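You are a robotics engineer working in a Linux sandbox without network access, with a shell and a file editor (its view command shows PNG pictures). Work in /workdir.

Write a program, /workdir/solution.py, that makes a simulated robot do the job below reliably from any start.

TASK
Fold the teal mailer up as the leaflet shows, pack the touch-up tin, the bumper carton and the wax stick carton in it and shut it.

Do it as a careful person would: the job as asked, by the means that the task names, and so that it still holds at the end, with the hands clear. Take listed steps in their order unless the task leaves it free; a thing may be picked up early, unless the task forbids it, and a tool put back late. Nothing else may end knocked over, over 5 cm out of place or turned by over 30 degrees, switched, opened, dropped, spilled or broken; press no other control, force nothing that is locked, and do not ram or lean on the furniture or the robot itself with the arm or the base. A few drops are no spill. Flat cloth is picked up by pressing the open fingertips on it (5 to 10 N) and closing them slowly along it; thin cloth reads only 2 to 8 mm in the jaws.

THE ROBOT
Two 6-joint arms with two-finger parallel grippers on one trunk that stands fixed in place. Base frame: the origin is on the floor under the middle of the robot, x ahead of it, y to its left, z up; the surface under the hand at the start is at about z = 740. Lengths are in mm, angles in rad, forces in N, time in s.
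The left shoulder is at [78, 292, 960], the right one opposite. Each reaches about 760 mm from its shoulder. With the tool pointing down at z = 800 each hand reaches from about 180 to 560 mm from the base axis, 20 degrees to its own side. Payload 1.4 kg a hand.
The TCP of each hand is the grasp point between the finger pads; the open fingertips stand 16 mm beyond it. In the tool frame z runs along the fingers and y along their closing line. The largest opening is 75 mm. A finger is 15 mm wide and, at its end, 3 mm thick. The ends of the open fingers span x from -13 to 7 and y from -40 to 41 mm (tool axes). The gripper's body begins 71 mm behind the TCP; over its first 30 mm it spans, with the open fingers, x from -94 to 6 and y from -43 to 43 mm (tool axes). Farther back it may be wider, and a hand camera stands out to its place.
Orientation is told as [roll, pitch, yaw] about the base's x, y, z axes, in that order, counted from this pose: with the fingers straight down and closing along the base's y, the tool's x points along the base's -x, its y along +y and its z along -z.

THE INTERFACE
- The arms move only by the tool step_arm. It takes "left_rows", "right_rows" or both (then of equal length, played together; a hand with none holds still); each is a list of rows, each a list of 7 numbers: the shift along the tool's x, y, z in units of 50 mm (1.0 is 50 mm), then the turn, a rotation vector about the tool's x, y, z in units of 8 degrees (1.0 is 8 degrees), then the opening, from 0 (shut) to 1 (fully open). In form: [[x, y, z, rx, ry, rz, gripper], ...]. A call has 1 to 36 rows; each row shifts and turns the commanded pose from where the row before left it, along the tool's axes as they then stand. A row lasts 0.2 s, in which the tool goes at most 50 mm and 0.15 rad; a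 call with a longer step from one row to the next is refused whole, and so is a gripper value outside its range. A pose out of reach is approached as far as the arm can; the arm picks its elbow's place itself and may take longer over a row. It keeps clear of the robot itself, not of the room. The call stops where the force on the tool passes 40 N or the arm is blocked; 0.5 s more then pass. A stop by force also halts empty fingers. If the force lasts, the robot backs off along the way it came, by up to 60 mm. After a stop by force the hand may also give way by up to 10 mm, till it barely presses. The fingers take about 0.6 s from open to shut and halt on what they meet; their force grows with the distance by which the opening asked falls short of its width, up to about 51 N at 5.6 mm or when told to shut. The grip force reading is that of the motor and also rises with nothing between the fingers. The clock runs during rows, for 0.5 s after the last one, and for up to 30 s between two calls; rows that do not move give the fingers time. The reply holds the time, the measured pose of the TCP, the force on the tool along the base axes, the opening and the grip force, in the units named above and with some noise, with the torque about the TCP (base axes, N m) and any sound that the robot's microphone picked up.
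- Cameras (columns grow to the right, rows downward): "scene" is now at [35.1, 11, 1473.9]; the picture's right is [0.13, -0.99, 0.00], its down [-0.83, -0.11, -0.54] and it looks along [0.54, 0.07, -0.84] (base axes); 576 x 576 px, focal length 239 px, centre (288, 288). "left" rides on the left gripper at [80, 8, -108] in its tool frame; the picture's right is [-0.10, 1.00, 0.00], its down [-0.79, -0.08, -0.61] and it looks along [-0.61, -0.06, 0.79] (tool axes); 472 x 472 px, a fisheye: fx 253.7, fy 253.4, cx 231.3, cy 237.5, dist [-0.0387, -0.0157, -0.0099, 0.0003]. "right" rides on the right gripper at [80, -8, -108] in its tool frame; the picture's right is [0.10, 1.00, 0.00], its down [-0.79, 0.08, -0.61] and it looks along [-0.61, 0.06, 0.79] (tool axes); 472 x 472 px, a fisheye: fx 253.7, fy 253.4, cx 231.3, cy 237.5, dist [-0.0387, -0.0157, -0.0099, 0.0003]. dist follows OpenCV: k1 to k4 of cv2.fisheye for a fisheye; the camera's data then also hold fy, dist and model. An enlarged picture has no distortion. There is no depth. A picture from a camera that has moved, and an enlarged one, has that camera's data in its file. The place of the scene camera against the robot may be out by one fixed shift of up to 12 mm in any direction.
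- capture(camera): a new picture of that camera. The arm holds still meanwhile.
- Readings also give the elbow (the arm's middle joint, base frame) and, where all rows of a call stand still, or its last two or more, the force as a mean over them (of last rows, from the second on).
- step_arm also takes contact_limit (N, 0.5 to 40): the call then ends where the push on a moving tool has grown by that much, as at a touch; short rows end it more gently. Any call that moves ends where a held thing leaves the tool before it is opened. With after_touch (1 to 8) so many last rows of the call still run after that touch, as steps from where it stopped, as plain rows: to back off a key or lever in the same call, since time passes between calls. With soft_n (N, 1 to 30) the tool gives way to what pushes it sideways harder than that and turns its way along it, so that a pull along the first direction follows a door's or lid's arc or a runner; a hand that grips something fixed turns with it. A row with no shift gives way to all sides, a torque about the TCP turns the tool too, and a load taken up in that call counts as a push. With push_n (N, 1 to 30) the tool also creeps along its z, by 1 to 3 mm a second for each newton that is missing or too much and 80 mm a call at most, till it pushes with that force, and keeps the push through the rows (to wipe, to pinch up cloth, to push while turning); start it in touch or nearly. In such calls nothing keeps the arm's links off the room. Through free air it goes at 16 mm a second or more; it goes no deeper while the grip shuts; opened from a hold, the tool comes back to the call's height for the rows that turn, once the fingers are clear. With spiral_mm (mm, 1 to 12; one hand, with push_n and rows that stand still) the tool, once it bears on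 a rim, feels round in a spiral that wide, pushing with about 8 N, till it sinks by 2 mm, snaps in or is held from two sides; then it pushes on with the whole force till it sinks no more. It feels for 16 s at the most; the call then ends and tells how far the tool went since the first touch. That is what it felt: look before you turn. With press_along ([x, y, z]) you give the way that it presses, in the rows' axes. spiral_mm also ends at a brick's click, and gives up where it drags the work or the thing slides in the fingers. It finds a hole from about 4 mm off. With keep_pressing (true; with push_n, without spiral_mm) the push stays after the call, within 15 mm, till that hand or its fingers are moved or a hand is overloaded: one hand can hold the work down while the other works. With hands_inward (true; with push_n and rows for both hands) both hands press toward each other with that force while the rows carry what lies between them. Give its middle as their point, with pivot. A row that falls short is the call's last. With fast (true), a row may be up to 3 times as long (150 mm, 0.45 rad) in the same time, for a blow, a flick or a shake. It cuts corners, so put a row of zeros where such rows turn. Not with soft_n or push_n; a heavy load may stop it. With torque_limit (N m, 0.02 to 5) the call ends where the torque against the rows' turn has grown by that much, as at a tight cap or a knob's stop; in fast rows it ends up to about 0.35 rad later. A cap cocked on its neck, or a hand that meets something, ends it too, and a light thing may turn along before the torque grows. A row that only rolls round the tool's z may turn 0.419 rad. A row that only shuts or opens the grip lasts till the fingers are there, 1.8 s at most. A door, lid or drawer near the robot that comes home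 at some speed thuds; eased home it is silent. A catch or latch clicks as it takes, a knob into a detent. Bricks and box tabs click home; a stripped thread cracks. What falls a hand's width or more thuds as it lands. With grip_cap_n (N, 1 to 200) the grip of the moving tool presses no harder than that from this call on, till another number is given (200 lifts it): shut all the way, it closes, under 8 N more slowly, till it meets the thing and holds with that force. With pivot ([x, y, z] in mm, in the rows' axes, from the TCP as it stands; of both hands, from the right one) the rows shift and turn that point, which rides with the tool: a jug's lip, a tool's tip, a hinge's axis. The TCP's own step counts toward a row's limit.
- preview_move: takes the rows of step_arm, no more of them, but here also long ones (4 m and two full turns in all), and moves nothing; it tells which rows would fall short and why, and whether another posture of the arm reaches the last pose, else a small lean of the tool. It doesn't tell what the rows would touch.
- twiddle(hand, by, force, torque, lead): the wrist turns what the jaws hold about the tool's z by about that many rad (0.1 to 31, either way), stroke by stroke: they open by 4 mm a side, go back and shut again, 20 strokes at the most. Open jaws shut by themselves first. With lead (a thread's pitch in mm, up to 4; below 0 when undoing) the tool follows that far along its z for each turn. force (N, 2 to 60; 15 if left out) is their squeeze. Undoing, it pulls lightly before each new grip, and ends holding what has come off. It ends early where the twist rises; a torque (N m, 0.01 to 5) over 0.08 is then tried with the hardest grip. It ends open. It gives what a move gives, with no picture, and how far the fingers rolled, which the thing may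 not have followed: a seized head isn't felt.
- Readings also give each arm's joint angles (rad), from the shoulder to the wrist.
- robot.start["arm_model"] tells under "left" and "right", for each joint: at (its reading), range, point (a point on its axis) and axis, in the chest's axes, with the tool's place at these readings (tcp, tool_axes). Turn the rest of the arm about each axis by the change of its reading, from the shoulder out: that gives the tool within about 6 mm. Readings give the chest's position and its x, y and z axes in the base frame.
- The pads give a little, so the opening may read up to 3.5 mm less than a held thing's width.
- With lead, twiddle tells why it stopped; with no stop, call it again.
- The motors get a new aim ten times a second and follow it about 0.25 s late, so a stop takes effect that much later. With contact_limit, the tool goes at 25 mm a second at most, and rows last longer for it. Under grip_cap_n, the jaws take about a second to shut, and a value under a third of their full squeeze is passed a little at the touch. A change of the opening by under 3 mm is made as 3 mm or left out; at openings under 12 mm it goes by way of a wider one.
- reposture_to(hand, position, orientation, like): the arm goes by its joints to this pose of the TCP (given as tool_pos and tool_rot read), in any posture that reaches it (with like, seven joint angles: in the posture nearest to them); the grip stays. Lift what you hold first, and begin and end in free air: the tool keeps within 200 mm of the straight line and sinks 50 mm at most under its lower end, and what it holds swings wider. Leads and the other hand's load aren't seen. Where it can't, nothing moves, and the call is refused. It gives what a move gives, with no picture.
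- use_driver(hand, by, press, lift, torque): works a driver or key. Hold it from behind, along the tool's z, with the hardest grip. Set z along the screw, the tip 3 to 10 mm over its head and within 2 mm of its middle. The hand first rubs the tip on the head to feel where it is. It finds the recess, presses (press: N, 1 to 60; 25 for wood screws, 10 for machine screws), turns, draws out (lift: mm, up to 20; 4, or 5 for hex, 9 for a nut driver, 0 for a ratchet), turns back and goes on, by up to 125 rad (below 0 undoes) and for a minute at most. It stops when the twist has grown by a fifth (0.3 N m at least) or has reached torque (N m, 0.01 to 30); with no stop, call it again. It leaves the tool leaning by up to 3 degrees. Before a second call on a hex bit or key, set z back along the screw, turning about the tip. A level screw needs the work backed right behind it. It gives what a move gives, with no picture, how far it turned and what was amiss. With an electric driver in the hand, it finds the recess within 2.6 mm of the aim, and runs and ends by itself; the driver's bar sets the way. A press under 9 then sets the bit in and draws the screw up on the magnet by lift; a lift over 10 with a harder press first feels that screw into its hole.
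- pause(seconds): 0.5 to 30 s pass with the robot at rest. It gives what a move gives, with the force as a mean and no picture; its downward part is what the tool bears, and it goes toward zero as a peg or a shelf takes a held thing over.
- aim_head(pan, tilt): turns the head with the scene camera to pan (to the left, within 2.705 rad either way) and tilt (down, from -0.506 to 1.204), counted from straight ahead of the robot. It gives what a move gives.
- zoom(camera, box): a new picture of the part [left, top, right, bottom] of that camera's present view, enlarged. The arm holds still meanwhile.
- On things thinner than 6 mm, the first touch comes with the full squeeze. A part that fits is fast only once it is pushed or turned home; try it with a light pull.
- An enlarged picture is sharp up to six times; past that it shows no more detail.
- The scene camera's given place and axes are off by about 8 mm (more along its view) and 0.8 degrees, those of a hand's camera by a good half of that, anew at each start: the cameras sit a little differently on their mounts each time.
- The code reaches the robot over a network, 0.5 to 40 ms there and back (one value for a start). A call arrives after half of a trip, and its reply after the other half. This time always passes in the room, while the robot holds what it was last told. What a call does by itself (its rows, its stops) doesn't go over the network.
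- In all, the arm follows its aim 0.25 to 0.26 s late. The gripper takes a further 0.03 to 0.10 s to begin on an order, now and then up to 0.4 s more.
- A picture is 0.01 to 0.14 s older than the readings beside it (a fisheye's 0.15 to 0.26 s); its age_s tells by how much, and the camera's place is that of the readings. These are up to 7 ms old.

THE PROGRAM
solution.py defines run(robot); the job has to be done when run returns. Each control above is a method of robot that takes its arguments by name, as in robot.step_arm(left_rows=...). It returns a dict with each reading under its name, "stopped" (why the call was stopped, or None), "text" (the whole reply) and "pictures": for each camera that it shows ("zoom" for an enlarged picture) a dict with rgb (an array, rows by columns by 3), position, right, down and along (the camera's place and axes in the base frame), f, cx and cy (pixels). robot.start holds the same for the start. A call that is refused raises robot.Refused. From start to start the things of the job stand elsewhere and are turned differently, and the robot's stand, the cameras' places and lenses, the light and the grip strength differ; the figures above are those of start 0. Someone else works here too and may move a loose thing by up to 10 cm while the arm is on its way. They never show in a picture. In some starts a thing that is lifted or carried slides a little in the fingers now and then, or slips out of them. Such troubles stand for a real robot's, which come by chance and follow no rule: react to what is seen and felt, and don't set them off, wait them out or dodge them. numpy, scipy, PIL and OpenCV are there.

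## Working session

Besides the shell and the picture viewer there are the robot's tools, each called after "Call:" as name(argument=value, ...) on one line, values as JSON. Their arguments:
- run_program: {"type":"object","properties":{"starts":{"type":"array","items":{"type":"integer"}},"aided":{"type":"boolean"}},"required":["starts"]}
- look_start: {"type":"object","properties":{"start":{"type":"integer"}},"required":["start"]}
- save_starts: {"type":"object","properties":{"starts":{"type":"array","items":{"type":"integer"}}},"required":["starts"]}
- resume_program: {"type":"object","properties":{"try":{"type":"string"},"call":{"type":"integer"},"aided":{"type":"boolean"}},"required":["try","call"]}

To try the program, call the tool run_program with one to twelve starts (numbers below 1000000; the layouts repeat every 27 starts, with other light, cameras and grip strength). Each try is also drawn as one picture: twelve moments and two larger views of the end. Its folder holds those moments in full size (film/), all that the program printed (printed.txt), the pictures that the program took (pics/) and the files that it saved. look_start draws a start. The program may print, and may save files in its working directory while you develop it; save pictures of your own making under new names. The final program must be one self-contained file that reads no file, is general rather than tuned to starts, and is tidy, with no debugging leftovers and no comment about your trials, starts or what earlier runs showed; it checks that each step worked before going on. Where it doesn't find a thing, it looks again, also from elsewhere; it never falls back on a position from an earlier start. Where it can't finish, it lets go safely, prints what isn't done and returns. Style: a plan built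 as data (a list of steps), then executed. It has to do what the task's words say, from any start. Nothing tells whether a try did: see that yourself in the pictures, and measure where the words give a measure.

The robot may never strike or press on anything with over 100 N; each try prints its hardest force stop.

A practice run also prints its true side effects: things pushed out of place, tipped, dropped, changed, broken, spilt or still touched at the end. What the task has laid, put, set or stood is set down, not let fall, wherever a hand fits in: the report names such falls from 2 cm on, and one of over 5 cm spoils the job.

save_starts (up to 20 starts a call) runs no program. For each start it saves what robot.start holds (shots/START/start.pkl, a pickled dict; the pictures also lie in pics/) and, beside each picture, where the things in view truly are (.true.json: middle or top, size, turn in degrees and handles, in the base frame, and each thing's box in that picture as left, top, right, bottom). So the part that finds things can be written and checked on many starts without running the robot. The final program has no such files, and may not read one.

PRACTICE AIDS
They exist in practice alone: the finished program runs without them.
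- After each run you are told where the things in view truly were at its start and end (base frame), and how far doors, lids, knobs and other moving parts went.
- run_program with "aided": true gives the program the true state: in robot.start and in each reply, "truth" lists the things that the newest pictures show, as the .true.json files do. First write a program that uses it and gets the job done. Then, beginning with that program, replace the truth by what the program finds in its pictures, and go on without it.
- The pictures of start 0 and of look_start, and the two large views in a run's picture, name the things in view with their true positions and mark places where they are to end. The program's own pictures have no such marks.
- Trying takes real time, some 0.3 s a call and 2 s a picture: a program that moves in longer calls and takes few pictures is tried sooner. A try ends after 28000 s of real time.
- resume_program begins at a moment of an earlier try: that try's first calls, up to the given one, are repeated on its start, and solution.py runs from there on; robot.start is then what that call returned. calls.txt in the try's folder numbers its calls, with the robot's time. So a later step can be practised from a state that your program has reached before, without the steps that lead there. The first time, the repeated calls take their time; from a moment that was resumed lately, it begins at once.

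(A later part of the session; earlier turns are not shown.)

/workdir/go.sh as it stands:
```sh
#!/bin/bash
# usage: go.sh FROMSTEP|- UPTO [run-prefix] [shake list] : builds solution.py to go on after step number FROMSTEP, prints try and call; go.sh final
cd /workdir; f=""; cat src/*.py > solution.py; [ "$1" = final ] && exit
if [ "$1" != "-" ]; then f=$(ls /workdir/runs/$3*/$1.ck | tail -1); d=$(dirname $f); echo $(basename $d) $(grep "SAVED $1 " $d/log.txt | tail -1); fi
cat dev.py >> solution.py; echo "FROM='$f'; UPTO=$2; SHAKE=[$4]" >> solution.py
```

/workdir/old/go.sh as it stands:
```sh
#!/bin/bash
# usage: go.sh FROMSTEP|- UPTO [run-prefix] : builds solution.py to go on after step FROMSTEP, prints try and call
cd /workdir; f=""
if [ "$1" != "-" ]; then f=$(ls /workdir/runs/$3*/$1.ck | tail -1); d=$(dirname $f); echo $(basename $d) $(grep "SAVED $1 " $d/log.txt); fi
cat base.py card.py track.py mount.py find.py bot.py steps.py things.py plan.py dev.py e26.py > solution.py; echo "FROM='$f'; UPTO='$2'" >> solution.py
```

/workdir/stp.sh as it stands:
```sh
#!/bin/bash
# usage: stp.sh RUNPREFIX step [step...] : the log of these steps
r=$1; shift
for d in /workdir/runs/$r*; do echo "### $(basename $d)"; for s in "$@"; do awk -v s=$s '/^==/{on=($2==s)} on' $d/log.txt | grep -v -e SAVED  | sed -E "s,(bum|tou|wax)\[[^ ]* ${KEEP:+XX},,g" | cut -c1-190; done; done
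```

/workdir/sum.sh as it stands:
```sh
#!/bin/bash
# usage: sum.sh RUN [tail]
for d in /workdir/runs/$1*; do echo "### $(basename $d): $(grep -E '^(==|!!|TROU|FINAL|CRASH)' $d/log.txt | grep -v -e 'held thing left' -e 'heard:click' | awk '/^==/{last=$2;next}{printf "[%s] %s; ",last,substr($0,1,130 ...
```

Call:
resume_program(try="106_start47", call=550, aided=true)

```text
start 47: the program ran to its end; ended at 1086 s after 64 calls; force stops 0; side effects: none; picture: runs/119_start47/film.png
truly, at the start (base frame, mm): teal mailer middle [279.0, -126.0, 741.0], turned -65.0 degrees; touch-up tin middle [456.0, 215.0, 751.0], turned -76.0 degrees; teal mailer inside top [283.0, -124.0, 743.0], turned -65.0 degrees; bumper carton middle [485.0, -425.0, 750.0], turned -151.0 degrees; wax stick carton middle [366.0, -481.0, 749.0], turned 103.0 degrees; teal mailer left back ear middle [308.0, 25.0, 741.0], turned to 0.0 degrees (shut 90.0, open 0.0); teal mailer left outer wall middle [221.0, -1.0, 741.0], turned to -0.0 degrees (shut 90.0, open 0.0); teal mailer left wall top middle [206.0, 34.0, 741.0], turned to 0.0 degrees (shut 90.0, open 0.0); teal mailer left inner wall middle [190.0, 67.0, 741.0], turned to 0.0 degrees (shut 90.0, open 0.0); teal mailer back wall middle [362.0, -88.0, 741.0], turned to -0.0 degrees (shut 90.0, open 0.0); teal mailer left lid wing middle [394.0, 56.0, 741.0], turned to 0.0 degrees (shut 90.0, open 0.0); teal mailer left front ear middle [145.0, -50.0, 741.0], turned to -0.0 degrees (shut 90.0, open 0.0); teal mailer lid middle [443.0, -50.0, 741.0], turned to -0.0 degrees (shut 90.0, open 0.0); teal mailer front wall middle [197.0, -164.0, 741.0], turned to 0.0 degrees (shut 90.0, open 0.0); teal mailer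 right inner wall middle [368.0, -320.0, 741.0], turned to 0.0 degrees (shut 90.0, open 0.0); teal mailer right wall top middle [353.0, -286.0, 741.0], turned to 0.0 degrees (shut 90.0, open 0.0)
truly, at the end (base frame, mm): teal mailer middle [416.0, -2.0, 741.0], turned -91.0 degrees; touch-up tin middle [417.0, 51.0, 754.0], turned -63.0 degrees; teal mailer right wall top middle [414.0, -102.0, 811.0], turned to 80.4 degrees (shut 90.0, open 0.0); teal mailer left wall top middle [417.0, 98.0, 811.0], turned to 80.4 degrees (shut 90.0, open 0.0); teal mailer right outer wall middle [414.0, -106.0, 776.0], turned to 89.7 degrees (shut 90.0, open 0.0); teal mailer right inner wall middle [414.0, -99.0, 778.0], turned to 98.9 degrees (shut 90.0, open 0.0); teal mailer right lid wing middle [416.0, -90.0, 783.0], turned to 98.8 degrees (shut 90.0, open 0.0); teal mailer left outer wall middle [417.0, 101.0, 776.0], turned to 89.7 degrees (shut 90.0, open 0.0); teal mailer left inner wall middle [417.0, 94.0, 778.0], turned to 98.9 degrees (shut 90.0, open 0.0); teal mailer left lid wing middle [419.0, 87.0, 783.0], turned to 96.5 degrees (shut 90.0, open 0.0)
truly, parts that move: teal mailer left back ear turns from 90 (shut) to 0 (open) degrees: 0 at the start, 0 to 0 on the way, 0 at the end; teal mailer left outer wall turns from 90 (shut) to 0 (open) degrees: -0 at the start, -0 to 89.7 on the way, 89.7 at the end; teal mailer left wall top turns from 90 (shut) to 0 (open) degrees: 0 at the start, 0 to 80.4 on the way, 80.4 at the end; teal mailer left inner wall turns from 90 (shut) to 0 (open) degrees: 0 at the start, 0 to 98.9 on the way, 98.9 at the end; teal mailer back wall turns from 90 (shut) to 0 (open) degrees: -0 at the start, -0 to 91.1 on the way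, 90.9 at the end; teal mailer left lid wing turns from 90 (shut) to 0 (open) degrees: 0 at the start, 0 to 96.6 on the way, 96.5 at the end; teal mailer left front ear turns from 90 (shut) to 0 (open) degrees: -0 at the start, -0 to -0 on the way, -0 at the end; teal mailer lid turns from 90 (shut) to 0 (open) degrees: -0 at the start, -0.7 to 91.5 on the way, 91.5 at the end
```

```bash
cd /workdir; ./stp.sh 119 27 28 | cut -c1-150 | grep -v -e withdraw -e let_go
```

```text
### 119_start47
== 27 tuck the flap in
[563] see r tuck_in:10 143 0.95  [-1.2 -1.2  0.4] back:89/90 lid:4/3 tuck:83/84
[564] tuck_in:23 tuck=92 | r [0,7,179] e[0,3,0] g57
[565] tuck_in:23 lid=6 tuck=99 | r [0,2,171] e[0,-1,-1] g54
[566] tuck_in:23 lid=8 tuck=102 | r [-1,-2,167] e[-1,-5,1] g51
[567] tuck_in:23 back=91 lid=9 tuck=109 | r [0,-4,159] e[0,-8,-2] g48
[568] tuck_in:23  | r [-1,-4,160] e[-1,-7,0] g48
[569] see r tuck_in:10 117 0.5  [ 1.9  1.7 -0.1] back:89/91 lid:9/9 tuck:109/109
[570] tuck_in:23 lid=10 tuck=113 | r [1,-8,153] e[1,-3,2] g48
[571] tuck_in:23 lid=13 tuck=115 | r [1,-12,149] e[1,-2,1] g49
[572] tuck_in:23 lid=16 | r [1,-16,145] e[1,-1,2] g49
[573] tuck_in:23 lid=20 | r [1,-21,140] e[1,-1,2] g49
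[574] see r tuck_in:10 175 0.89  [ 1.2  1.2 -0.1] back:89/91 lid:21/20 tuck:114/115
[575] tuck_in:23  | r [2,-21,139] e[2,0,1] g49
[576] tuck_in:23 lid=24 | r [2,-25,134] e[2,0,1] g49
[577] tuck_in:23 lid=28 | r [2,-29,128] e[2,-1,1] g49
[578] tuck_in:23 lid=32 | r [2,-33,122] e[2,-1,1] g49
[579] see r tuck_in:10 146 0.92  [ 0.   0.8 -0.7] back:89/91 lid:33/32 tuck:114/115
[580] tuck_in:23 lid=33 | r [1,-34,119] e[1,-1,0] g49
[581] tuck_in:23 lid=37 | r [1,-37,114] e[1,-1,0] g49
[582] tuck_in:23 lid=41 m[412,-4]-90 | r [1,-38,108] e[1,0,0] g49
[583] tuck_in:23 lid=45 | r [1,-41,101] e[1,0,0] g49
[584] see r tuck_in:10 121 0.79  [ 1.1 -1.   0.1] back:89/91 lid:45/45 tuck:113/115
[585] tuck_in:23 lid=46 m[413,-3]-90 | r [2,-42,98] e[2,-1,-2] g49
[586] tuck_in:23 lid=48 m[416,-2]-91 | r [0,-40,95] e[0,3,2] g49
[587] tuck_in:23 lid=50 m[419,-1]-91 | r [-3,-39,91] e[-3,6,5] g49
[588] tuck_in:23 lid=60 tuck=108 | r [-2,-45,80] e[-2,1,0] g49
[589] see r tuck_in:10 109 0.35  [ 0.9 -0.4  2.6] back:89/91 lid:57/60 tuck:111/108
[590] tuck_in:23 lid=63 m[420,0]-91 tuck=106 | r [0,-44,81] e[0,0,-2] g49
[591] tuck_in:23  | r [0,-45,80] e[0,0,0] g49
[592] tuck_in:23 lid=65 m[421,0]-91 | r [-1,-45,77] e[-1,0,-1] g49
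[593] tuck_in:23 lid=67 tuck=105 | r [-1,-45,75] e[-1,0,-1] g49
[594] see r tuck_in:10 124 0.41  [ 2.3 -7.4  1.5] back:89/91 lid:65/67 tuck:106/105
[595] tuck_in:26 lid=80 m[416,-2]-91 tuck=98 | r [2,-16,86] e[2,-10,-11] g70
== 28 press the lid shut
[596] press_home:7 lid=85 m[415,-2]-91 tuck=94 | r [3,-17,80] e[3,-8,-10] g70
[597] press_home:7 lid=91 tuck=88 | r [0,-20,72] e[0,-8,-8] g70
[598] press_home:7  | r [1,-19,71] e[1,-8,-2] g70
[599] press_home:7 | r [1,-19,70] e[1,-7,0] g70
[601] press_home:9 m[416,-2]-91 | r [0,-10,131] e[0,1,-2] g70
[602] change_hold:6  | l [229,-30,191] e[-1,0,1] g28 | r [230,-25,190] e[0,5,0] g70
[604] look_at_lid:2  | r [174,-45,150] e[-1,0,0] g50
rescan
[606] see r look_at_lid:6 322 0.81  [-2.5  3.  -0.2] back:89/91 lid:88/92 tuck:88/88
FINAL ok lid~88 lt=80 lw=96 lid=92 rt=80 rw=99 tuck=88
```

```bash
cd /workdir; ./go.sh - 99
```

```text
(no output)
```

Call:
run_program(starts=[60,61,62,63,64,65,66,67], aided=true)

```text
start 60: the program ran to its end; ended at 1148 s after 676 calls; force stops 0; side effects: none; picture: runs/120_start60/film.png
truly, at the start (base frame, mm): teal mailer middle [474.0, -93.0, 741.0], turned 34.0 degrees; touch-up tin middle [476.0, 261.0, 751.0], turned 165.0 degrees; teal mailer inside top [472.0, -90.0, 743.0], turned 34.0 degrees; bumper carton middle [509.0, -363.0, 750.0], turned -17.0 degrees; wax stick carton middle [647.0, -328.0, 749.0], turned -174.0 degrees; teal mailer left lid wing middle [276.0, -8.0, 741.0], turned to 0.0 degrees (shut 90.0, open 0.0); teal mailer tuck flap middle [326.0, 128.0, 741.0], turned to -0.0 degrees (shut 90.0, open 0.0); teal mailer lid middle [374.0, 57.0, 741.0], turned to -0.0 degrees (shut 90.0, open 0.0); teal mailer left back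 ear middle [320.0, -88.0, 741.0], turned to 0.0 degrees (shut 90.0, open 0.0); teal mailer back wall middle [423.0, -17.0, 741.0], turned to -0.0 degrees (shut 90.0, open 0.0); teal mailer right lid wing middle [472.0, 122.0, 741.0], turned to 0.0 degrees (shut 90.0, open 0.0); teal mailer left outer wall middle [359.0, -170.0, 741.0], turned to -0.0 degrees (shut 90.0, open 0.0); teal mailer left wall top middle [328.0, -191.0, 741.0], turned to 0.0 degrees (shut 90.0, open 0.0); teal mailer right back ear middle [528.0, 51.0, 741.0], turned to 0.0 degrees (shut 90.0, open 0.0); teal mailer left inner wall middle [297.0, -211.0, 741.0], turned to 0.0 degrees (shut 90.0, open 0.0); teal mailer left front ear middle [420.0, -237.0, 741.0], turned to -0.0 degrees (shut 90.0, open 0.0)
truly, at the end (base frame, mm): teal mailer middle [402.0, 4.0, 741.0], turned -91.0 degrees; touch-up tin middle [406.0, 55.0, 754.0], turned 164.0 degrees; teal mailer inside top [406.0, 4.0, 743.0], turned -91.0 degrees; bumper carton middle [403.0, -5.0, 753.0], turned 0.0 degrees; wax stick carton middle [394.0, -60.0, 752.0], turned 180.0 degrees; teal mailer right wall top middle [401.0, -96.0, 811.0], turned to 80.9 degrees (shut 90.0, open 0.0); teal mailer right front ear middle [369.0, -96.0, 775.0], turned to 89.5 degrees (shut 90.0, open 0.0); teal mailer left wall top middle [403.0, 104.0, 811.0], turned to 80.4 degrees (shut 90.0, open 0.0); teal mailer left front ear middle [371.0, 104.0, 775.0], turned to 89.5 degrees (shut 90.0, open 0.0); teal mailer right outer wall middle [401.0, -99.0, 776.0], turned to 89.7 degrees (shut 90.0, open 0.0); teal mailer left outer wall middle [403.0, 108.0, 776.0], turned to 89.7 degrees (shut 90.0, open 0.0); teal mailer right inner wall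 middle [401.0, -92.0, 778.0], turned to 98.4 degrees (shut 90.0, open 0.0); teal mailer left inner wall middle [403.0, 100.0, 778.0], turned to 98.9 degrees (shut 90.0, open 0.0); teal mailer right lid wing middle [403.0, -85.0, 783.0], turned to 96.3 degrees (shut 90.0, open 0.0); teal mailer left lid wing middle [405.0, 94.0, 783.0], turned to 95.7 degrees (shut 90.0, open 0.0)
truly, parts that move: teal mailer left lid wing turns from 90 (shut) to 0 (open) degrees: 0 at the start, -0.1 to 166.9 on the way, 95.7 at the end; teal mailer tuck flap turns from 90 (shut) to 0 (open) degrees: -0 at the start, -1.1 to 114.9 on the way, 88.1 at the end; teal mailer lid turns from 90 (shut) to 0 (open) degrees: -0 at the start, -6 to 91.5 on the way, 91.5 at the end; teal mailer left back ear turns from 90 (shut) to 0 (open) degrees: 0 at the start, -78.8 to 152.2 on the way, 89.5 at the end; teal mailer back wall turns from 90 (shut) to 0 (open) degrees: -0 at the start, -0.1 to 162.5 on the way, 90.9 at the end; teal mailer right lid wing turns from 90 (shut) to 0 (open) degrees: 0 at the start, -24.3 to 167.8 on the way, 96.3 at the end; teal mailer left outer wall turns from 90 (shut) to 0 (open) degrees: -0 at the start, -3.4 to 90.4 on the way, 89.7 at the end; teal mailer left wall top turns from 90 (shut) to 0 (open) degrees: 0 at the start, -1.1 to 98.9 on the way, 80.4 at the end

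start 61: the program ran to its end; ended at 1106 s after 677 calls; force stops 0; side effects: none; picture: runs/120_start61/film.png
truly, at the start (base frame, mm): teal mailer middle [358.0, 160.0, 741.0], turned -87.0 degrees; touch-up tin middle [506.0, 486.0, 751.0], turned 120.0 degrees; teal mailer inside top [362.0, 161.0, 743.0], turned -87.0 degrees; bumper carton middle [511.0, -163.0, 750.0], turned -87.0 degrees; wax stick carton middle [586.0, -21.0, 749.0], turned -147.0 degrees; teal mailer left outer wall middle [350.0, 298.0, 741.0], turned to -0.0 degrees (shut 90.0, open 0.0); teal mailer left wall top middle [348.0, 336.0, 741.0], turned to 0.0 degrees (shut 90.0, open 0.0); teal mailer left inner wall middle [345.0, 373.0, 741.0], turned to 0.0 degrees (shut 90.0, open 0.0); teal mailer left front ear middle [261.0, 280.0, 741.0], turned to -0.0 degrees (shut 90.0, open 0.0); teal mailer left back ear middle [440.0, 291.0, 741.0], turned to 0.0 degrees (shut 90.0, open 0.0); teal mailer front wall middle [268.0, 155.0, 741.0], turned to 0.0 degrees (shut 90.0, open 0.0); teal mailer back wall middle [449.0, 166.0, 741.0], turned to -0.0 degrees (shut 90.0, open 0.0); teal mailer left lid wing middle [531.0, 289.0, 741.0], turned to 0.0 degrees (shut 90.0, open 0.0); teal mailer lid middle [538.0, 171.0, 741.0], turned to -0.0 degrees (shut 90.0, open 0.0); teal mailer right front ear middle [276.0, 30.0, 741.0], turned to -0.0 degrees (shut 90.0, open 0.0); teal mailer right outer wall middle [366.0, 23.0, 741.0], turned to -0.0 degrees (shut 90.0, open 0.0)
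truly, at the end (base frame, mm): teal mailer middle [366.0, -3.0, 741.0], turned -89.0 degrees; touch-up tin middle [364.0, 52.0, 754.0], turned 99.0 degrees; bumper carton middle [365.0, -19.0, 753.0], turned -179.0 degrees; wax stick carton middle [363.0, -73.0, 752.0], turned -178.0 degrees; teal mailer right wall top middle [368.0, -104.0, 811.0], turned to 81.9 degrees (shut 90.0, open 0.0); teal mailer left wall top middle [364.0, 97.0, 811.0], turned to 80.9 degrees (shut 90.0, open 0.0); teal mailer right outer wall middle [368.0, -107.0, 776.0], turned to 89.7 degrees (shut 90.0, open 0.0); teal mailer left outer wall middle [364.0, 100.0, 776.0], turned to 89.7 degrees (shut 90.0, open 0.0); teal mailer right inner wall middle [368.0, -100.0, 777.0], turned to 97.4 degrees (shut 90.0, open 0.0); teal mailer left inner wall middle [364.0, 93.0, 778.0], turned to 98.4 degrees (shut 90.0, open 0.0); teal mailer left lid wing middle [366.0, 87.0, 783.0], turned to 94.0 degrees (shut 90.0, open 0.0)
truly, parts that move: teal mailer left outer wall turns from 90 (shut) to 0 (open) degrees: -0 at the start, -3.5 to 90.4 on the way, 89.7 at the end; teal mailer left wall top turns from 90 (shut) to 0 (open) degrees: 0 at the start, -1.1 to 99.3 on the way, 80.9 at the end; teal mailer left inner wall turns from 90 (shut) to 0 (open) degrees: 0 at the start, 0 to 107.8 on the way, 98.4 at the end; teal mailer left front ear turns from 90 (shut) to 0 (open) degrees: -0 at the start, -77.7 to 158.4 on the way, 89.5 at the end; teal mailer left back ear turns from 90 (shut) to 0 (open) degrees: 0 at the start, -78 to 149.8 on the way, 89.5 at the end; teal mailer front wall turns from 90 (shut) to 0 (open) degrees: 0 at the start, 0 to 162.6 on the way, 89.4 at the end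; teal mailer back wall turns from 90 (shut) to 0 (open) degrees: -0 at the start, -0 to 162.3 on the way, 90.9 at the end; teal mailer left lid wing turns from 90 (shut) to 0 (open) degrees: 0 at the start, -0.1 to 166.8 on the way, 94 at the end
Trouble in the step "tuck the flap in": the tuck flap would not go in.

start 62: the program ran to its end; ended at 1195 s after 695 calls; force stops 0; side effects: none; picture: runs/120_start62/film.png
truly, at the start (base frame, mm): teal mailer middle [523.0, 59.0, 741.0], turned 59.0 degrees; touch-up tin middle [547.0, 517.0, 751.0], turned -33.0 degrees; teal mailer inside top [519.0, 61.0, 743.0], turned 59.0 degrees; bumper carton middle [380.0, -231.0, 750.0], turned -100.0 degrees; wax stick carton middle [605.0, -267.0, 749.0], turned 40.0 degrees; teal mailer tuck flap middle [295.0, 197.0, 741.0], turned to -0.0 degrees (shut 90.0, open 0.0); teal mailer lid middle [368.0, 153.0, 741.0], turned to -0.0 degrees (shut 90.0, open 0.0); teal mailer right lid wing middle [429.0, 253.0, 741.0], turned to 0.0 degrees (shut 90.0, open 0.0); teal mailer back wall middle [445.0, 106.0, 741.0], turned to -0.0 degrees (shut 90.0, open 0.0); teal mailer left lid wing middle [308.0, 52.0, 741.0], turned to 0.0 degrees (shut 90.0, open 0.0); teal mailer right back ear middle [511.0, 213.0, 741.0], turned to 0.0 degrees (shut 90.0, open 0.0); teal mailer left back ear middle [381.0, -1.0, 741.0], turned to 0.0 degrees (shut 90.0, open 0.0); teal mailer right outer wall middle [594.0, 177.0, 741.0], turned to -0.0 degrees (shut 90.0, open 0.0); teal mailer right wall top middle [614.0, 210.0, 741.0], turned to 0.0 degrees (shut 90.0, open 0.0); teal mailer left outer wall middle [451.0, -59.0, 741.0], turned to -0.0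 degrees (shut 90.0, open 0.0); teal mailer right inner wall middle [633.0, 242.0, 741.0], turned to 0.0 degrees (shut 90.0, open 0.0)
truly, at the end (base frame, mm): teal mailer middle [420.0, 3.0, 741.0], turned -89.0 degrees; touch-up tin middle [421.0, 56.0, 754.0], turned -56.0 degrees; teal mailer inside top [424.0, 3.0, 743.0], turned -89.0 degrees; bumper carton middle [425.0, -9.0, 753.0], turned -179.0 degrees; wax stick carton middle [415.0, -62.0, 752.0], turned 1.0 degrees; teal mailer left wall top middle [418.0, 103.0, 811.0], turned to 80.4 degrees (shut 90.0, open 0.0); teal mailer left front ear middle [387.0, 103.0, 775.0], turned to 89.5 degrees (shut 90.0, open 0.0); teal mailer right wall top middle [422.0, -97.0, 811.0], turned to 80.4 degrees (shut 90.0, open 0.0); teal mailer right front ear middle [390.0, -98.0, 775.0], turned to 89.5 degrees (shut 90.0, open 0.0); teal mailer left outer wall middle [418.0, 107.0, 776.0], turned to 89.7 degrees (shut 90.0, open 0.0); teal mailer right outer wall middle [422.0, -100.0, 776.0], turned to 89.7 degrees (shut 90.0, open 0.0); teal mailer left inner wall middle [418.0, 100.0, 778.0], turned to 98.9 degrees (shut 90.0, open 0.0); teal mailer right inner wall middle [422.0, -93.0, 778.0], turned to 98.9 degrees (shut 90.0, open 0.0); teal mailer left lid wing middle [420.0, 91.0, 783.0], turned to 98.8 degrees (shut 90.0, open 0.0); teal mailer right lid wing middle [423.0, -86.0, 783.0], turned to 96.6 degrees (shut 90.0, open 0.0)
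truly, parts that move: teal mailer tuck flap turns from 90 (shut) to 0 (open) degrees: -0 at the start, -2.4 to 114.7 on the way, 88.1 at the end; teal mailer lid turns from 90 (shut) to 0 (open) degrees: -0 at the start, -5.9 to 91.5 on the way, 91.5 at the end; teal mailer right lid wing turns from 90 (shut) to 0 (open) degrees: 0 at the start, -24.1 to 168.4 on the way, 96.6 at the end; teal mailer back wall turns from 90 (shut) to 0 (open) degrees: -0 at the start, -0 to 162.1 on the way, 90.9 at the end; teal mailer left lid wing turns from 90 (shut) to 0 (open) degrees: 0 at the start, -2.3 to 172 on the way, 98.8 at the end; teal mailer right back ear turns from 90 (shut) to 0 (open) degrees: 0 at the start, -77.2 to 159.4 on the way, 89.5 at the end; teal mailer left back ear turns from 90 (shut) to 0 (open) degrees: 0 at the start, -77.2 to 154.6 on the way, 89.5 at the end; teal mailer right outer wall turns from 90 (shut) to 0 (open) degrees: -0 at the start, -1.3 to 90.4 on the way, 89.7 at the end
Trouble in the step "crease the front wall": the mailer is not as expected.

start 63: the program ran to its end; ended at 1056 s after 618 calls; force stops 0; side effects: none; picture: runs/120_start63/film.png
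truly, at the start (base frame, mm): teal mailer middle [257.0, 43.0, 741.0], turned -77.0 degrees; touch-up tin middle [395.0, 390.0, 751.0], turned 66.0 degrees; teal mailer inside top [261.0, 44.0, 743.0], turned -77.0 degrees; bumper carton middle [407.0, -277.0, 750.0], turned -168.0 degrees; wax stick carton middle [563.0, -113.0, 749.0], turned -24.0 degrees; teal mailer right outer wall middle [289.0, -91.0, 741.0], turned to -0.0 degrees (shut 90.0, open 0.0); teal mailer right wall top middle [297.0, -128.0, 741.0], turned to 0.0 degrees (shut 90.0, open 0.0); teal mailer right back ear middle [373.0, -58.0, 741.0], turned to 0.0 degrees (shut 90.0, open 0.0); teal mailer right inner wall middle [306.0, -164.0, 741.0], turned to 0.0 degrees (shut 90.0, open 0.0); teal mailer right front ear middle [199.0, -99.0, 741.0], turned to -0.0 degrees (shut 90.0, open 0.0); teal mailer back wall middle [346.0, 64.0, 741.0], turned to -0.0 degrees (shut 90.0, open 0.0); teal mailer right lid wing middle [460.0, -30.0, 741.0], turned to 0.0 degrees (shut 90.0, open 0.0); teal mailer left back ear middle [315.0, 186.0, 741.0], turned to 0.0 degrees (shut 90.0, open 0.0); teal mailer front wall middle [169.0, 22.0, 741.0], turned to -0.0 degrees (shut 90.0, open 0.0); teal mailer left outer wall middle [225.0, 177.0, 741.0], turned to -0.0 degrees (shut 90.0, open 0.0); teal mailer lid middle [433.0, 85.0, 741.0], turned to -0.0 degrees (shut 90.0, open 0.0)
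truly, at the end (base frame, mm): teal mailer middle [414.0, -4.0, 741.0], turned -90.0 degrees; touch-up tin middle [418.0, 46.0, 754.0], turned 49.0 degrees; teal mailer inside top [418.0, -4.0, 743.0], turned -90.0 degrees; bumper carton middle [417.0, -17.0, 753.0], turned 179.0 degrees; wax stick carton middle [410.0, -70.0, 752.0], turned 0.0 degrees; teal mailer right wall top middle [414.0, -104.0, 811.0], turned to 80.5 degrees (shut 90.0, open 0.0); teal mailer right front ear middle [382.0, -104.0, 775.0], turned to 89.5 degrees (shut 90.0, open 0.0); teal mailer left wall top middle [415.0, 96.0, 811.0], turned to 80.7 degrees (shut 90.0, open 0.0); teal mailer left front ear middle [383.0, 96.0, 775.0], turned to 89.5 degrees (shut 90.0, open 0.0); teal mailer right outer wall middle [414.0, -107.0, 776.0], turned to 89.7 degrees (shut 90.0, open 0.0); teal mailer left outer wall middle [415.0, 100.0, 776.0], turned to 89.7 degrees (shut 90.0, open 0.0); teal mailer right inner wall middle [414.0, -100.0, 778.0], turned to 98.8 degrees (shut 90.0, open 0.0); teal mailer left inner wall middle [415.0, 92.0, 778.0], turned to 98.6 degrees (shut 90.0, open 0.0); teal mailer right lid wing middle [416.0, -93.0, 783.0], turned to 97.1 degrees (shut 90.0, open 0.0); teal mailer left lid wing middle [416.0, 86.0, 783.0], turned to 94.6 degrees (shut 90.0, open 0.0)
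truly, parts that move: teal mailer right outer wall turns from 90 (shut) to 0 (open) degrees: -0 at the start, -0 to 90.4 on the way, 89.7 at the end; teal mailer right wall top turns from 90 (shut) to 0 (open) degrees: 0 at the start, -1.1 to 99.4 on the way, 80.5 at the end; teal mailer right back ear turns from 90 (shut) to 0 (open) degrees: 0 at the start, -77.5 to 161.9 on the way, 89.5 at the end; teal mailer right inner wall turns from 90 (shut) to 0 (open) degrees: 0 at the start, -0.1 to 107.9 on the way, 98.8 at the end; teal mailer right front ear turns from 90 (shut) to 0 (open) degrees: -0 at the start, -77.7 to 158.6 on the way, 89.5 at the end; teal mailer back wall turns from 90 (shut) to 0 (open) degrees: -0 at the start, -0 to 162.1 on the way, 90.9 at the end; teal mailer right lid wing turns from 90 (shut) to 0 (open) degrees: 0 at the start, -23.7 to 169.2 on the way, 97.1 at the end; teal mailer left back ear turns from 90 (shut) to 0 (open) degrees: 0 at the start, -77.5 to 153.9 on the way, 89.5 at the end

start 64: the program ran to its end; ended at 1107 s after 637 calls; force stops 1, the hardest at 40 N; side effects: none; picture: runs/120_start64/film.png
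truly, at the start (base frame, mm): teal mailer middle [319.0, 81.0, 741.0], turned -74.0 degrees; touch-up tin middle [418.0, 450.0, 751.0], turned 75.0 degrees; teal mailer inside top [323.0, 82.0, 743.0], turned -74.0 degrees; bumper carton middle [340.0, -258.0, 750.0], turned -55.0 degrees; wax stick carton middle [598.0, -184.0, 749.0], turned -23.0 degrees; teal mailer left back ear middle [371.0, 226.0, 741.0], turned to 0.0 degrees (shut 90.0, open 0.0); teal mailer right wall top middle [366.0, -88.0, 741.0], turned to 0.0 degrees (shut 90.0, open 0.0); teal mailer right inner wall middle [376.0, -124.0, 741.0], turned to 0.0 degrees (shut 90.0, open 0.0); teal mailer right front ear middle [266.0, -63.0, 741.0], turned to -0.0 degrees (shut 90.0, open 0.0); teal mailer left outer wall middle [282.0, 214.0, 741.0], turned to -0.0 degrees (shut 90.0, open 0.0); teal mailer right outer wall middle [356.0, -52.0, 741.0], turned to -0.0 degrees (shut 90.0, open 0.0); teal mailer left wall top middle [271.0, 251.0, 741.0], turned to 0.0 degrees (shut 90.0, open 0.0); teal mailer back wall middle [407.0, 106.0, 741.0], turned to -0.0 degrees (shut 90.0, open 0.0); teal mailer left lid wing middle [461.0, 243.0, 741.0], turned to 0.0 degrees (shut 90.0, open 0.0); teal mailer left inner wall middle [261.0, 286.0, 741.0], turned to 0.0 degrees (shut 90.0, open 0.0); teal mailer left front ear middle [199.0, 178.0, 741.0], turned to -0.0 degrees (shut 90.0, open 0.0)
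truly, at the end (base frame, mm): teal mailer middle [409.0, -1.0, 741.0], turned -90.0 degrees; touch-up tin middle [411.0, 51.0, 754.0], turned 51.0 degrees; teal mailer inside top [413.0, -1.0, 743.0], turned -90.0 degrees; bumper carton middle [414.0, -11.0, 753.0], turned -1.0 degrees; wax stick carton middle [405.0, -65.0, 752.0], turned 1.0 degrees; teal mailer left wall top middle [410.0, 100.0, 811.0], turned to 81.4 degrees (shut 90.0, open 0.0); teal mailer right wall top middle [409.0, -101.0, 811.0], turned to 80.6 degrees (shut 90.0, open 0.0); teal mailer left front ear middle [378.0, 100.0, 775.0], turned to 89.5 degrees (shut 90.0, open 0.0); teal mailer right front ear middle [377.0, -101.0, 775.0], turned to 89.5 degrees (shut 90.0, open 0.0); teal mailer left outer wall middle [410.0, 103.0, 776.0], turned to 89.7 degrees (shut 90.0, open 0.0); teal mailer right outer wall middle [409.0, -104.0, 776.0], turned to 89.7 degrees (shut 90.0, open 0.0); teal mailer left inner wall middle [410.0, 96.0, 778.0], turned to 98.0 degrees (shut 90.0, open 0.0); teal mailer right inner wall middle [409.0, -97.0, 778.0], turned to 98.7 degrees (shut 90.0, open 0.0); teal mailer left lid wing middle [411.0, 88.0, 783.0], turned to 97.9 degrees (shut 90.0, open 0.0); teal mailer right lid wing middle [410.0, -90.0, 783.0], turned to 96.1 degrees (shut 90.0, open 0.0)
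truly, parts that move: teal mailer left back ear turns from 90 (shut) to 0 (open) degrees: 0 at the start, -76.6 to 154.6 on the way, 89.5 at the end; teal mailer right wall top turns from 90 (shut) to 0 (open) degrees: 0 at the start, -1.6 to 99.3 on the way, 80.6 at the end; teal mailer right inner wall turns from 90 (shut) to 0 (open) degrees: 0 at the start, 0 to 107.8 on the way, 98.7 at the end; teal mailer right front ear turns from 90 (shut) to 0 (open) degrees: -0 at the start, -78 to 157.5 on the way, 89.5 at the end; teal mailer left outer wall turns from 90 (shut) to 0 (open) degrees: -0 at the start, -3.8 to 90.4 on the way, 89.7 at the end; teal mailer right outer wall turns from 90 (shut) to 0 (open) degrees: -0 at the start, -0 to 90.4 on the way, 89.7 at the end; teal mailer left wall top turns from 90 (shut) to 0 (open) degrees: 0 at the start, -1 to 99.2 on the way, 81.4 at the end; teal mailer back wall turns from 90 (shut) to 0 (open) degrees: -0 at the start, -0 to 161.9 on the way, 90.9 at the end
Trouble in the step "roll the right side wall and latch it": a hand was held up.

start 65: the program ran to its end; ended at 1061 s after 622 calls; force stops 0; side effects: none; picture: runs/120_start65/film.png
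truly, at the start (base frame, mm): teal mailer middle [264.0, 10.0, 741.0], turned -65.0 degrees; touch-up tin middle [365.0, 314.0, 751.0], turned 30.0 degrees; teal mailer inside top [267.0, 12.0, 743.0], turned -65.0 degrees; bumper carton middle [282.0, -309.0, 750.0], turned -162.0 degrees; wax stick carton middle [519.0, -268.0, 749.0], turned 126.0 degrees; teal mailer right inner wall middle [354.0, -183.0, 741.0], turned to 0.0 degrees (shut 90.0, open 0.0); teal mailer back wall middle [346.0, 49.0, 741.0], turned to -0.0 degrees (shut 90.0, open 0.0); teal mailer left back ear middle [292.0, 161.0, 741.0], turned to 0.0 degrees (shut 90.0, open 0.0); teal mailer right wall top middle [338.0, -149.0, 741.0], turned to 0.0 degrees (shut 90.0, open 0.0); teal mailer left lid wing middle [377.0, 193.0, 741.0], turned to 0.0 degrees (shut 90.0, open 0.0); teal mailer lid middle [427.0, 87.0, 741.0], turned to -0.0 degrees (shut 90.0, open 0.0); teal mailer right outer wall middle [322.0, -115.0, 741.0], turned to -0.0 degrees (shut 90.0, open 0.0); teal mailer left outer wall middle [205.0, 135.0, 741.0], turned to -0.0 degrees (shut 90.0, open 0.0); teal mailer left wall top middle [189.0, 169.0, 741.0], turned to 0.0 degrees (shut 90.0, open 0.0); teal mailer right back ear middle [398.0, -65.0, 741.0], turned to 0.0 degrees (shut 90.0, open 0.0); teal mailer right front ear middle [236.0, -141.0, 741.0], turned to -0.0 degrees (shut 90.0, open 0.0)
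truly, at the end (base frame, mm): teal mailer middle [432.0, 4.0, 741.0], turned -90.0 degrees; touch-up tin middle [432.0, 54.0, 754.0], turned 28.0 degrees; teal mailer inside top [436.0, 4.0, 743.0], turned -90.0 degrees; bumper carton middle [437.0, -11.0, 753.0], turned -180.0 degrees; wax stick carton middle [432.0, -62.0, 752.0], turned -178.0 degrees; teal mailer right wall top middle [432.0, -97.0, 811.0], turned to 80.2 degrees (shut 90.0, open 0.0); teal mailer left wall top middle [432.0, 104.0, 811.0], turned to 80.5 degrees (shut 90.0, open 0.0); teal mailer left front ear middle [400.0, 104.0, 775.0], turned to 89.5 degrees (shut 90.0, open 0.0); teal mailer right outer wall middle [432.0, -100.0, 776.0], turned to 89.7 degrees (shut 90.0, open 0.0); teal mailer left outer wall middle [432.0, 107.0, 776.0], turned to 89.7 degrees (shut 90.0, open 0.0); teal mailer right inner wall middle [432.0, -93.0, 778.0], turned to 99.1 degrees (shut 90.0, open 0.0); teal mailer left inner wall middle [432.0, 100.0, 778.0], turned to 98.8 degrees (shut 90.0, open 0.0); teal mailer right lid wing middle [434.0, -85.0, 783.0], turned to 96.7 degrees (shut 90.0, open 0.0); teal mailer left lid wing middle [434.0, 94.0, 783.0], turned to 93.6 degrees (shut 90.0, open 0.0)
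truly, parts that move: teal mailer right inner wall turns from 90 (shut) to 0 (open) degrees: 0 at the start, -0.1 to 110.1 on the way, 99.1 at the end; teal mailer back wall turns from 90 (shut) to 0 (open) degrees: -0 at the start, -0 to 161.2 on the way, 90.9 at the end; teal mailer left back ear turns from 90 (shut) to 0 (open) degrees: 0 at the start, -74.2 to 155.3 on the way, 89.5 at the end; teal mailer right wall top turns from 90 (shut) to 0 (open) degrees: 0 at the start, -1.3 to 99.1 on the way, 80.2 at the end; teal mailer left lid wing turns from 90 (shut) to 0 (open) degrees: 0 at the start, -0.1 to 165.2 on the way, 93.6 at the end; teal mailer lid turns from 90 (shut) to 0 (open) degrees: -0 at the start, -5.1 to 91.5 on the way, 91.5 at the end; teal mailer right outer wall turns from 90 (shut) to 0 (open) degrees: -0 at the start, -0.5 to 90.5 on the way, 89.7 at the end; teal mailer left outer wall turns from 90 (shut) to 0 (open) degrees: -0 at the start, -2.6 to 90.4 on the way, 89.7 at the end

start 66: the program ran to its end; ended at 1085 s after 634 calls; force stops 0; side effects: none; picture: runs/120_start66/film.png
truly, at the start (base frame, mm): teal mailer middle [433.0, 77.0, 741.0], turned -55.0 degrees; touch-up tin middle [694.0, 330.0, 751.0], turned -61.0 degrees; teal mailer inside top [436.0, 79.0, 743.0], turned -55.0 degrees; bumper carton middle [468.0, -335.0, 750.0], turned 161.0 degrees; wax stick carton middle [651.0, -54.0, 749.0], turned -43.0 degrees; teal mailer left outer wall middle [353.0, 189.0, 741.0], turned to -0.0 degrees (shut 90.0, open 0.0); teal mailer left wall top middle [331.0, 220.0, 741.0], turned to 0.0 degrees (shut 90.0, open 0.0); teal mailer left inner wall middle [310.0, 251.0, 741.0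], turned to 0.0 degrees (shut 90.0, open 0.0); teal mailer left front ear middle [288.0, 127.0, 741.0], turned to -0.0 degrees (shut 90.0, open 0.0); teal mailer left back ear middle [434.0, 230.0, 741.0], turned to 0.0 degrees (shut 90.0, open 0.0); teal mailer front wall middle [359.0, 24.0, 741.0], turned to 0.0 degrees (shut 90.0, open 0.0); teal mailer back wall middle [507.0, 129.0, 741.0], turned to -0.0 degrees (shut 90.0, open 0.0); teal mailer right front ear middle [432.0, -77.0, 741.0], turned to -0.0 degrees (shut 90.0, open 0.0); teal mailer left lid wing middle [512.0, 277.0, 741.0], turned to 0.0 degrees (shut 90.0, open 0.0); teal mailer lid middle [580.0, 181.0, 741.0], turned to -0.0 degrees (shut 90.0, open 0.0); teal mailer right outer wall middle [513.0, -36.0, 741.0], turned to -0.0 degrees (shut 90.0, open 0.0)
truly, at the end (base frame, mm): teal mailer middle [420.0, 6.0, 741.0], turned -95.0 degrees; touch-up tin middle [426.0, 60.0, 754.0], turned -68.0 degrees; teal mailer inside top [424.0, 6.0, 743.0], turned -95.0 degrees; bumper carton middle [423.0, -4.0, 753.0], turned 175.0 degrees; wax stick carton middle [411.0, -60.0, 752.0], turned -3.0 degrees; teal mailer right wall top middle [412.0, -93.0, 811.0], turned to 80.7 degrees (shut 90.0, open 0.0); teal mailer left front ear middle [397.0, 109.0, 775.0], turned to 89.5 degrees (shut 90.0, open 0.0); teal mailer left wall top middle [428.0, 106.0, 811.0], turned to 81.0 degrees (shut 90.0, open 0.0); teal mailer right front ear middle [380.0, -91.0, 775.0], turned to 89.5 degrees (shut 90.0, open 0.0); teal mailer right outer wall middle [412.0, -97.0, 776.0], turned to 89.7 degrees (shut 90.0, open 0.0); teal mailer left outer wall middle [429.0, 110.0, 776.0], turned to 89.7 degrees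 (shut 90.0, open 0.0); teal mailer right inner wall middle [412.0, -90.0, 778.0], turned to 98.6 degrees (shut 90.0, open 0.0); teal mailer left inner wall middle [428.0, 103.0, 778.0], turned to 98.4 degrees (shut 90.0, open 0.0); teal mailer right lid wing middle [415.0, -83.0, 783.0], turned to 96.1 degrees (shut 90.0, open 0.0); teal mailer left lid wing middle [429.0, 97.0, 783.0], turned to 91.9 degrees (shut 90.0, open 0.0)
truly, parts that move: teal mailer left outer wall turns from 90 (shut) to 0 (open) degrees: -0 at the start, -2.5 to 90.5 on the way, 89.7 at the end; teal mailer left wall top turns from 90 (shut) to 0 (open) degrees: 0 at the start, -1.3 to 99.4 on the way, 81 at the end; teal mailer left inner wall turns from 90 (shut) to 0 (open) degrees: 0 at the start, 0 to 106.5 on the way, 98.4 at the end; teal mailer left front ear turns from 90 (shut) to 0 (open) degrees: -0 at the start, -77.6 to 162.6 on the way, 89.5 at the end; teal mailer left back ear turns from 90 (shut) to 0 (open) degrees: 0 at the start, -78.1 to 156.3 on the way, 89.5 at the end; teal mailer front wall turns from 90 (shut) to 0 (open) degrees: 0 at the start, -0.1 to 162.5 on the way, 89.4 at the end; teal mailer back wall turns from 90 (shut) to 0 (open) degrees: -0 at the start, -0.1 to 162.3 on the way, 90.9 at the end; teal mailer right front ear turns from 90 (shut) to 0 (open) degrees: -0 at the start, -77.6 to 160.2 on the way, 89.5 at the end

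start 67: the program ran to its end; ended at 1094 s after 640 calls; force stops 0; side effects: none; picture: runs/120_start67/film.png
truly, at the start (base frame, mm): teal mailer middle [371.0, 111.0, 741.0], turned -67.0 degrees; touch-up tin middle [508.0, 403.0, 751.0], turned 65.0 degrees; teal mailer inside top [375.0, 112.0, 743.0], turned -67.0 degrees; bumper carton middle [557.0, -189.0, 750.0], turned -136.0 degrees; wax stick carton middle [659.0, -190.0, 749.0], turned -174.0 degrees; teal mailer left outer wall middle [318.0, 238.0, 741.0], turned to -0.0 degrees (shut 90.0, open 0.0); teal mailer back wall middle [455.0, 146.0, 741.0], turned to -0.0 degrees (shut 90.0, open 0.0); teal mailer left back ear middle [405.0, 261.0, 741.0], turned to 0.0 degrees (shut 90.0, open 0.0); teal mailer front wall middle [287.0, 75.0, 741.0], turned to 0.0 degrees (shut 90.0, open 0.0); teal mailer left front ear middle [240.0, 191.0, 741.0], turned to -0.0 degrees (shut 90.0, open 0.0); teal mailer left wall top middle [303.0, 273.0, 741.0], turned to 0.0 degrees (shut 90.0, open 0.0); teal mailer left inner wall middle [288.0, 307.0, 741.0], turned to 0.0 degrees (shut 90.0, open 0.0); teal mailer lid middle [537.0, 181.0, 741.0], turned to -0.0 degrees (shut 90.0, open 0.0); teal mailer left lid wing middle [492.0, 289.0, 741.0], turned to 0.0 degrees (shut 90.0, open 0.0); teal mailer right outer wall middle [425.0, -17.0, 741.0], turned to -0.0 degrees (shut 90.0, open 0.0); teal mailer right back ear middle [502.0, 30.0, 741.0], turned to 0.0 degrees (shut 90.0, open 0.0)
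truly, at the end (base frame, mm): teal mailer middle [394.0, 11.0, 741.0], turned -90.0 degrees; touch-up tin middle [393.0, 64.0, 754.0], turned 51.0 degrees; teal mailer inside top [398.0, 11.0, 743.0], turned -90.0 degrees; bumper carton middle [398.0, 0.0, 753.0], turned -179.0 degrees; wax stick carton middle [385.0, -52.0, 752.0], turned 180.0 degrees; teal mailer left wall top middle [394.0, 111.0, 811.0], turned to 82.2 degrees (shut 90.0, open 0.0); teal mailer left outer wall middle [394.0, 115.0, 776.0], turned to 89.6 degrees (shut 90.0, open 0.0); teal mailer right wall top middle [394.0, -89.0, 811.0], turned to 80.2 degrees (shut 90.0, open 0.0); teal mailer left inner wall middle [394.0, 108.0, 777.0], turned to 97.1 degrees (shut 90.0, open 0.0); teal mailer left lid wing middle [396.0, 101.0, 783.0], turned to 95.9 degrees (shut 90.0, open 0.0); teal mailer right outer wall middle [394.0, -92.0, 776.0], turned to 89.7 degrees (shut 90.0, open 0.0); teal mailer right inner wall middle [394.0, -85.0, 778.0], turned to 99.1 degrees (shut 90.0, open 0.0); teal mailer right lid wing middle [396.0, -78.0, 783.0], turned to 95.4 degrees (shut 90.0, open 0.0)
truly, parts that move: teal mailer left outer wall turns from 90 (shut) to 0 (open) degrees: -0 at the start, -3.4 to 90.4 on the way, 89.6 at the end; teal mailer back wall turns from 90 (shut) to 0 (open) degrees: -0 at the start, -0 to 162.4 on the way, 90.9 at the end; teal mailer left back ear turns from 90 (shut) to 0 (open) degrees: 0 at the start, -78.3 to 155.1 on the way, 89.5 at the end; teal mailer front wall turns from 90 (shut) to 0 (open) degrees: 0 at the start, 0 to 162.5 on the way, 89.4 at the end; teal mailer left front ear turns from 90 (shut) to 0 (open) degrees: -0 at the start, -77.8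 to 158.9 on the way, 89.5 at the end; teal mailer left wall top turns from 90 (shut) to 0 (open) degrees: 0 at the start, -0.8 to 99.5 on the way, 82.2 at the end; teal mailer left inner wall turns from 90 (shut) to 0 (open) degrees: 0 at the start, 0 to 109.4 on the way, 97.1 at the end; teal mailer lid turns from 90 (shut) to 0 (open) degrees: -0 at the start, -5.9 to 91.5 on the way, 91.5 at the end
Trouble in the step "bend the tuck flap": the mailer is not as expected.
```

```bash
cd /workdir; ./sum.sh 120
```

```text
### 120_start60: [28] FINAL ok lid~88 lt=80 lw=96 lid=92 rt=81 rw=96 tuck=88; last: 28
### 120_start61: [27] TROUBLE 27 the tuck flap would not go in; [28] FINAL ok lid~89 lt=81 lw=94 lid=92 rt=82 rw=95 tuck=88; last: 28
### 120_start62: [8] TROUBLE 8 the mailer is not as expected; [8] !! 276  the left forearm leant on something, up to 5 N:; [8] !! 277  the left forearm leant on something, up to 6 N:; [28] FINAL ok lid~89 lt=80 lw=99 lid=92 rt=80 rw=97 tuck=88; last: 28
### 120_start63: [28] FINAL ok lid~89 lt=81 lw=95 lid=92 rt=80 rw=97 tuck=88; last: 28
### 120_start64: [19] !! 406 stopped in row 8 (right hand): FORCE (the readings are from after the stop); [19] TROUBLE 19 a hand was held up; [28] FINAL ok lid~88 lt=81 lw=98 lid=92 rt=81 rw=96 tuck=88; last: 28
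### 120_start65: [28] FINAL ok lid~88 lt=80 lw=94 lid=92 rt=80 rw=97 tuck=88; last: 28
### 120_start66: [28] FINAL ok lid~89 lt=81 lw=92 lid=92 rt=81 rw=96 tuck=88; last: 28
### 120_start67: [26] TROUBLE 26 the mailer is not as expected; [28] FINAL ok lid~90 lt=82 lw=96 lid=92 rt=80 rw=95 tuck=88; last: 28
```

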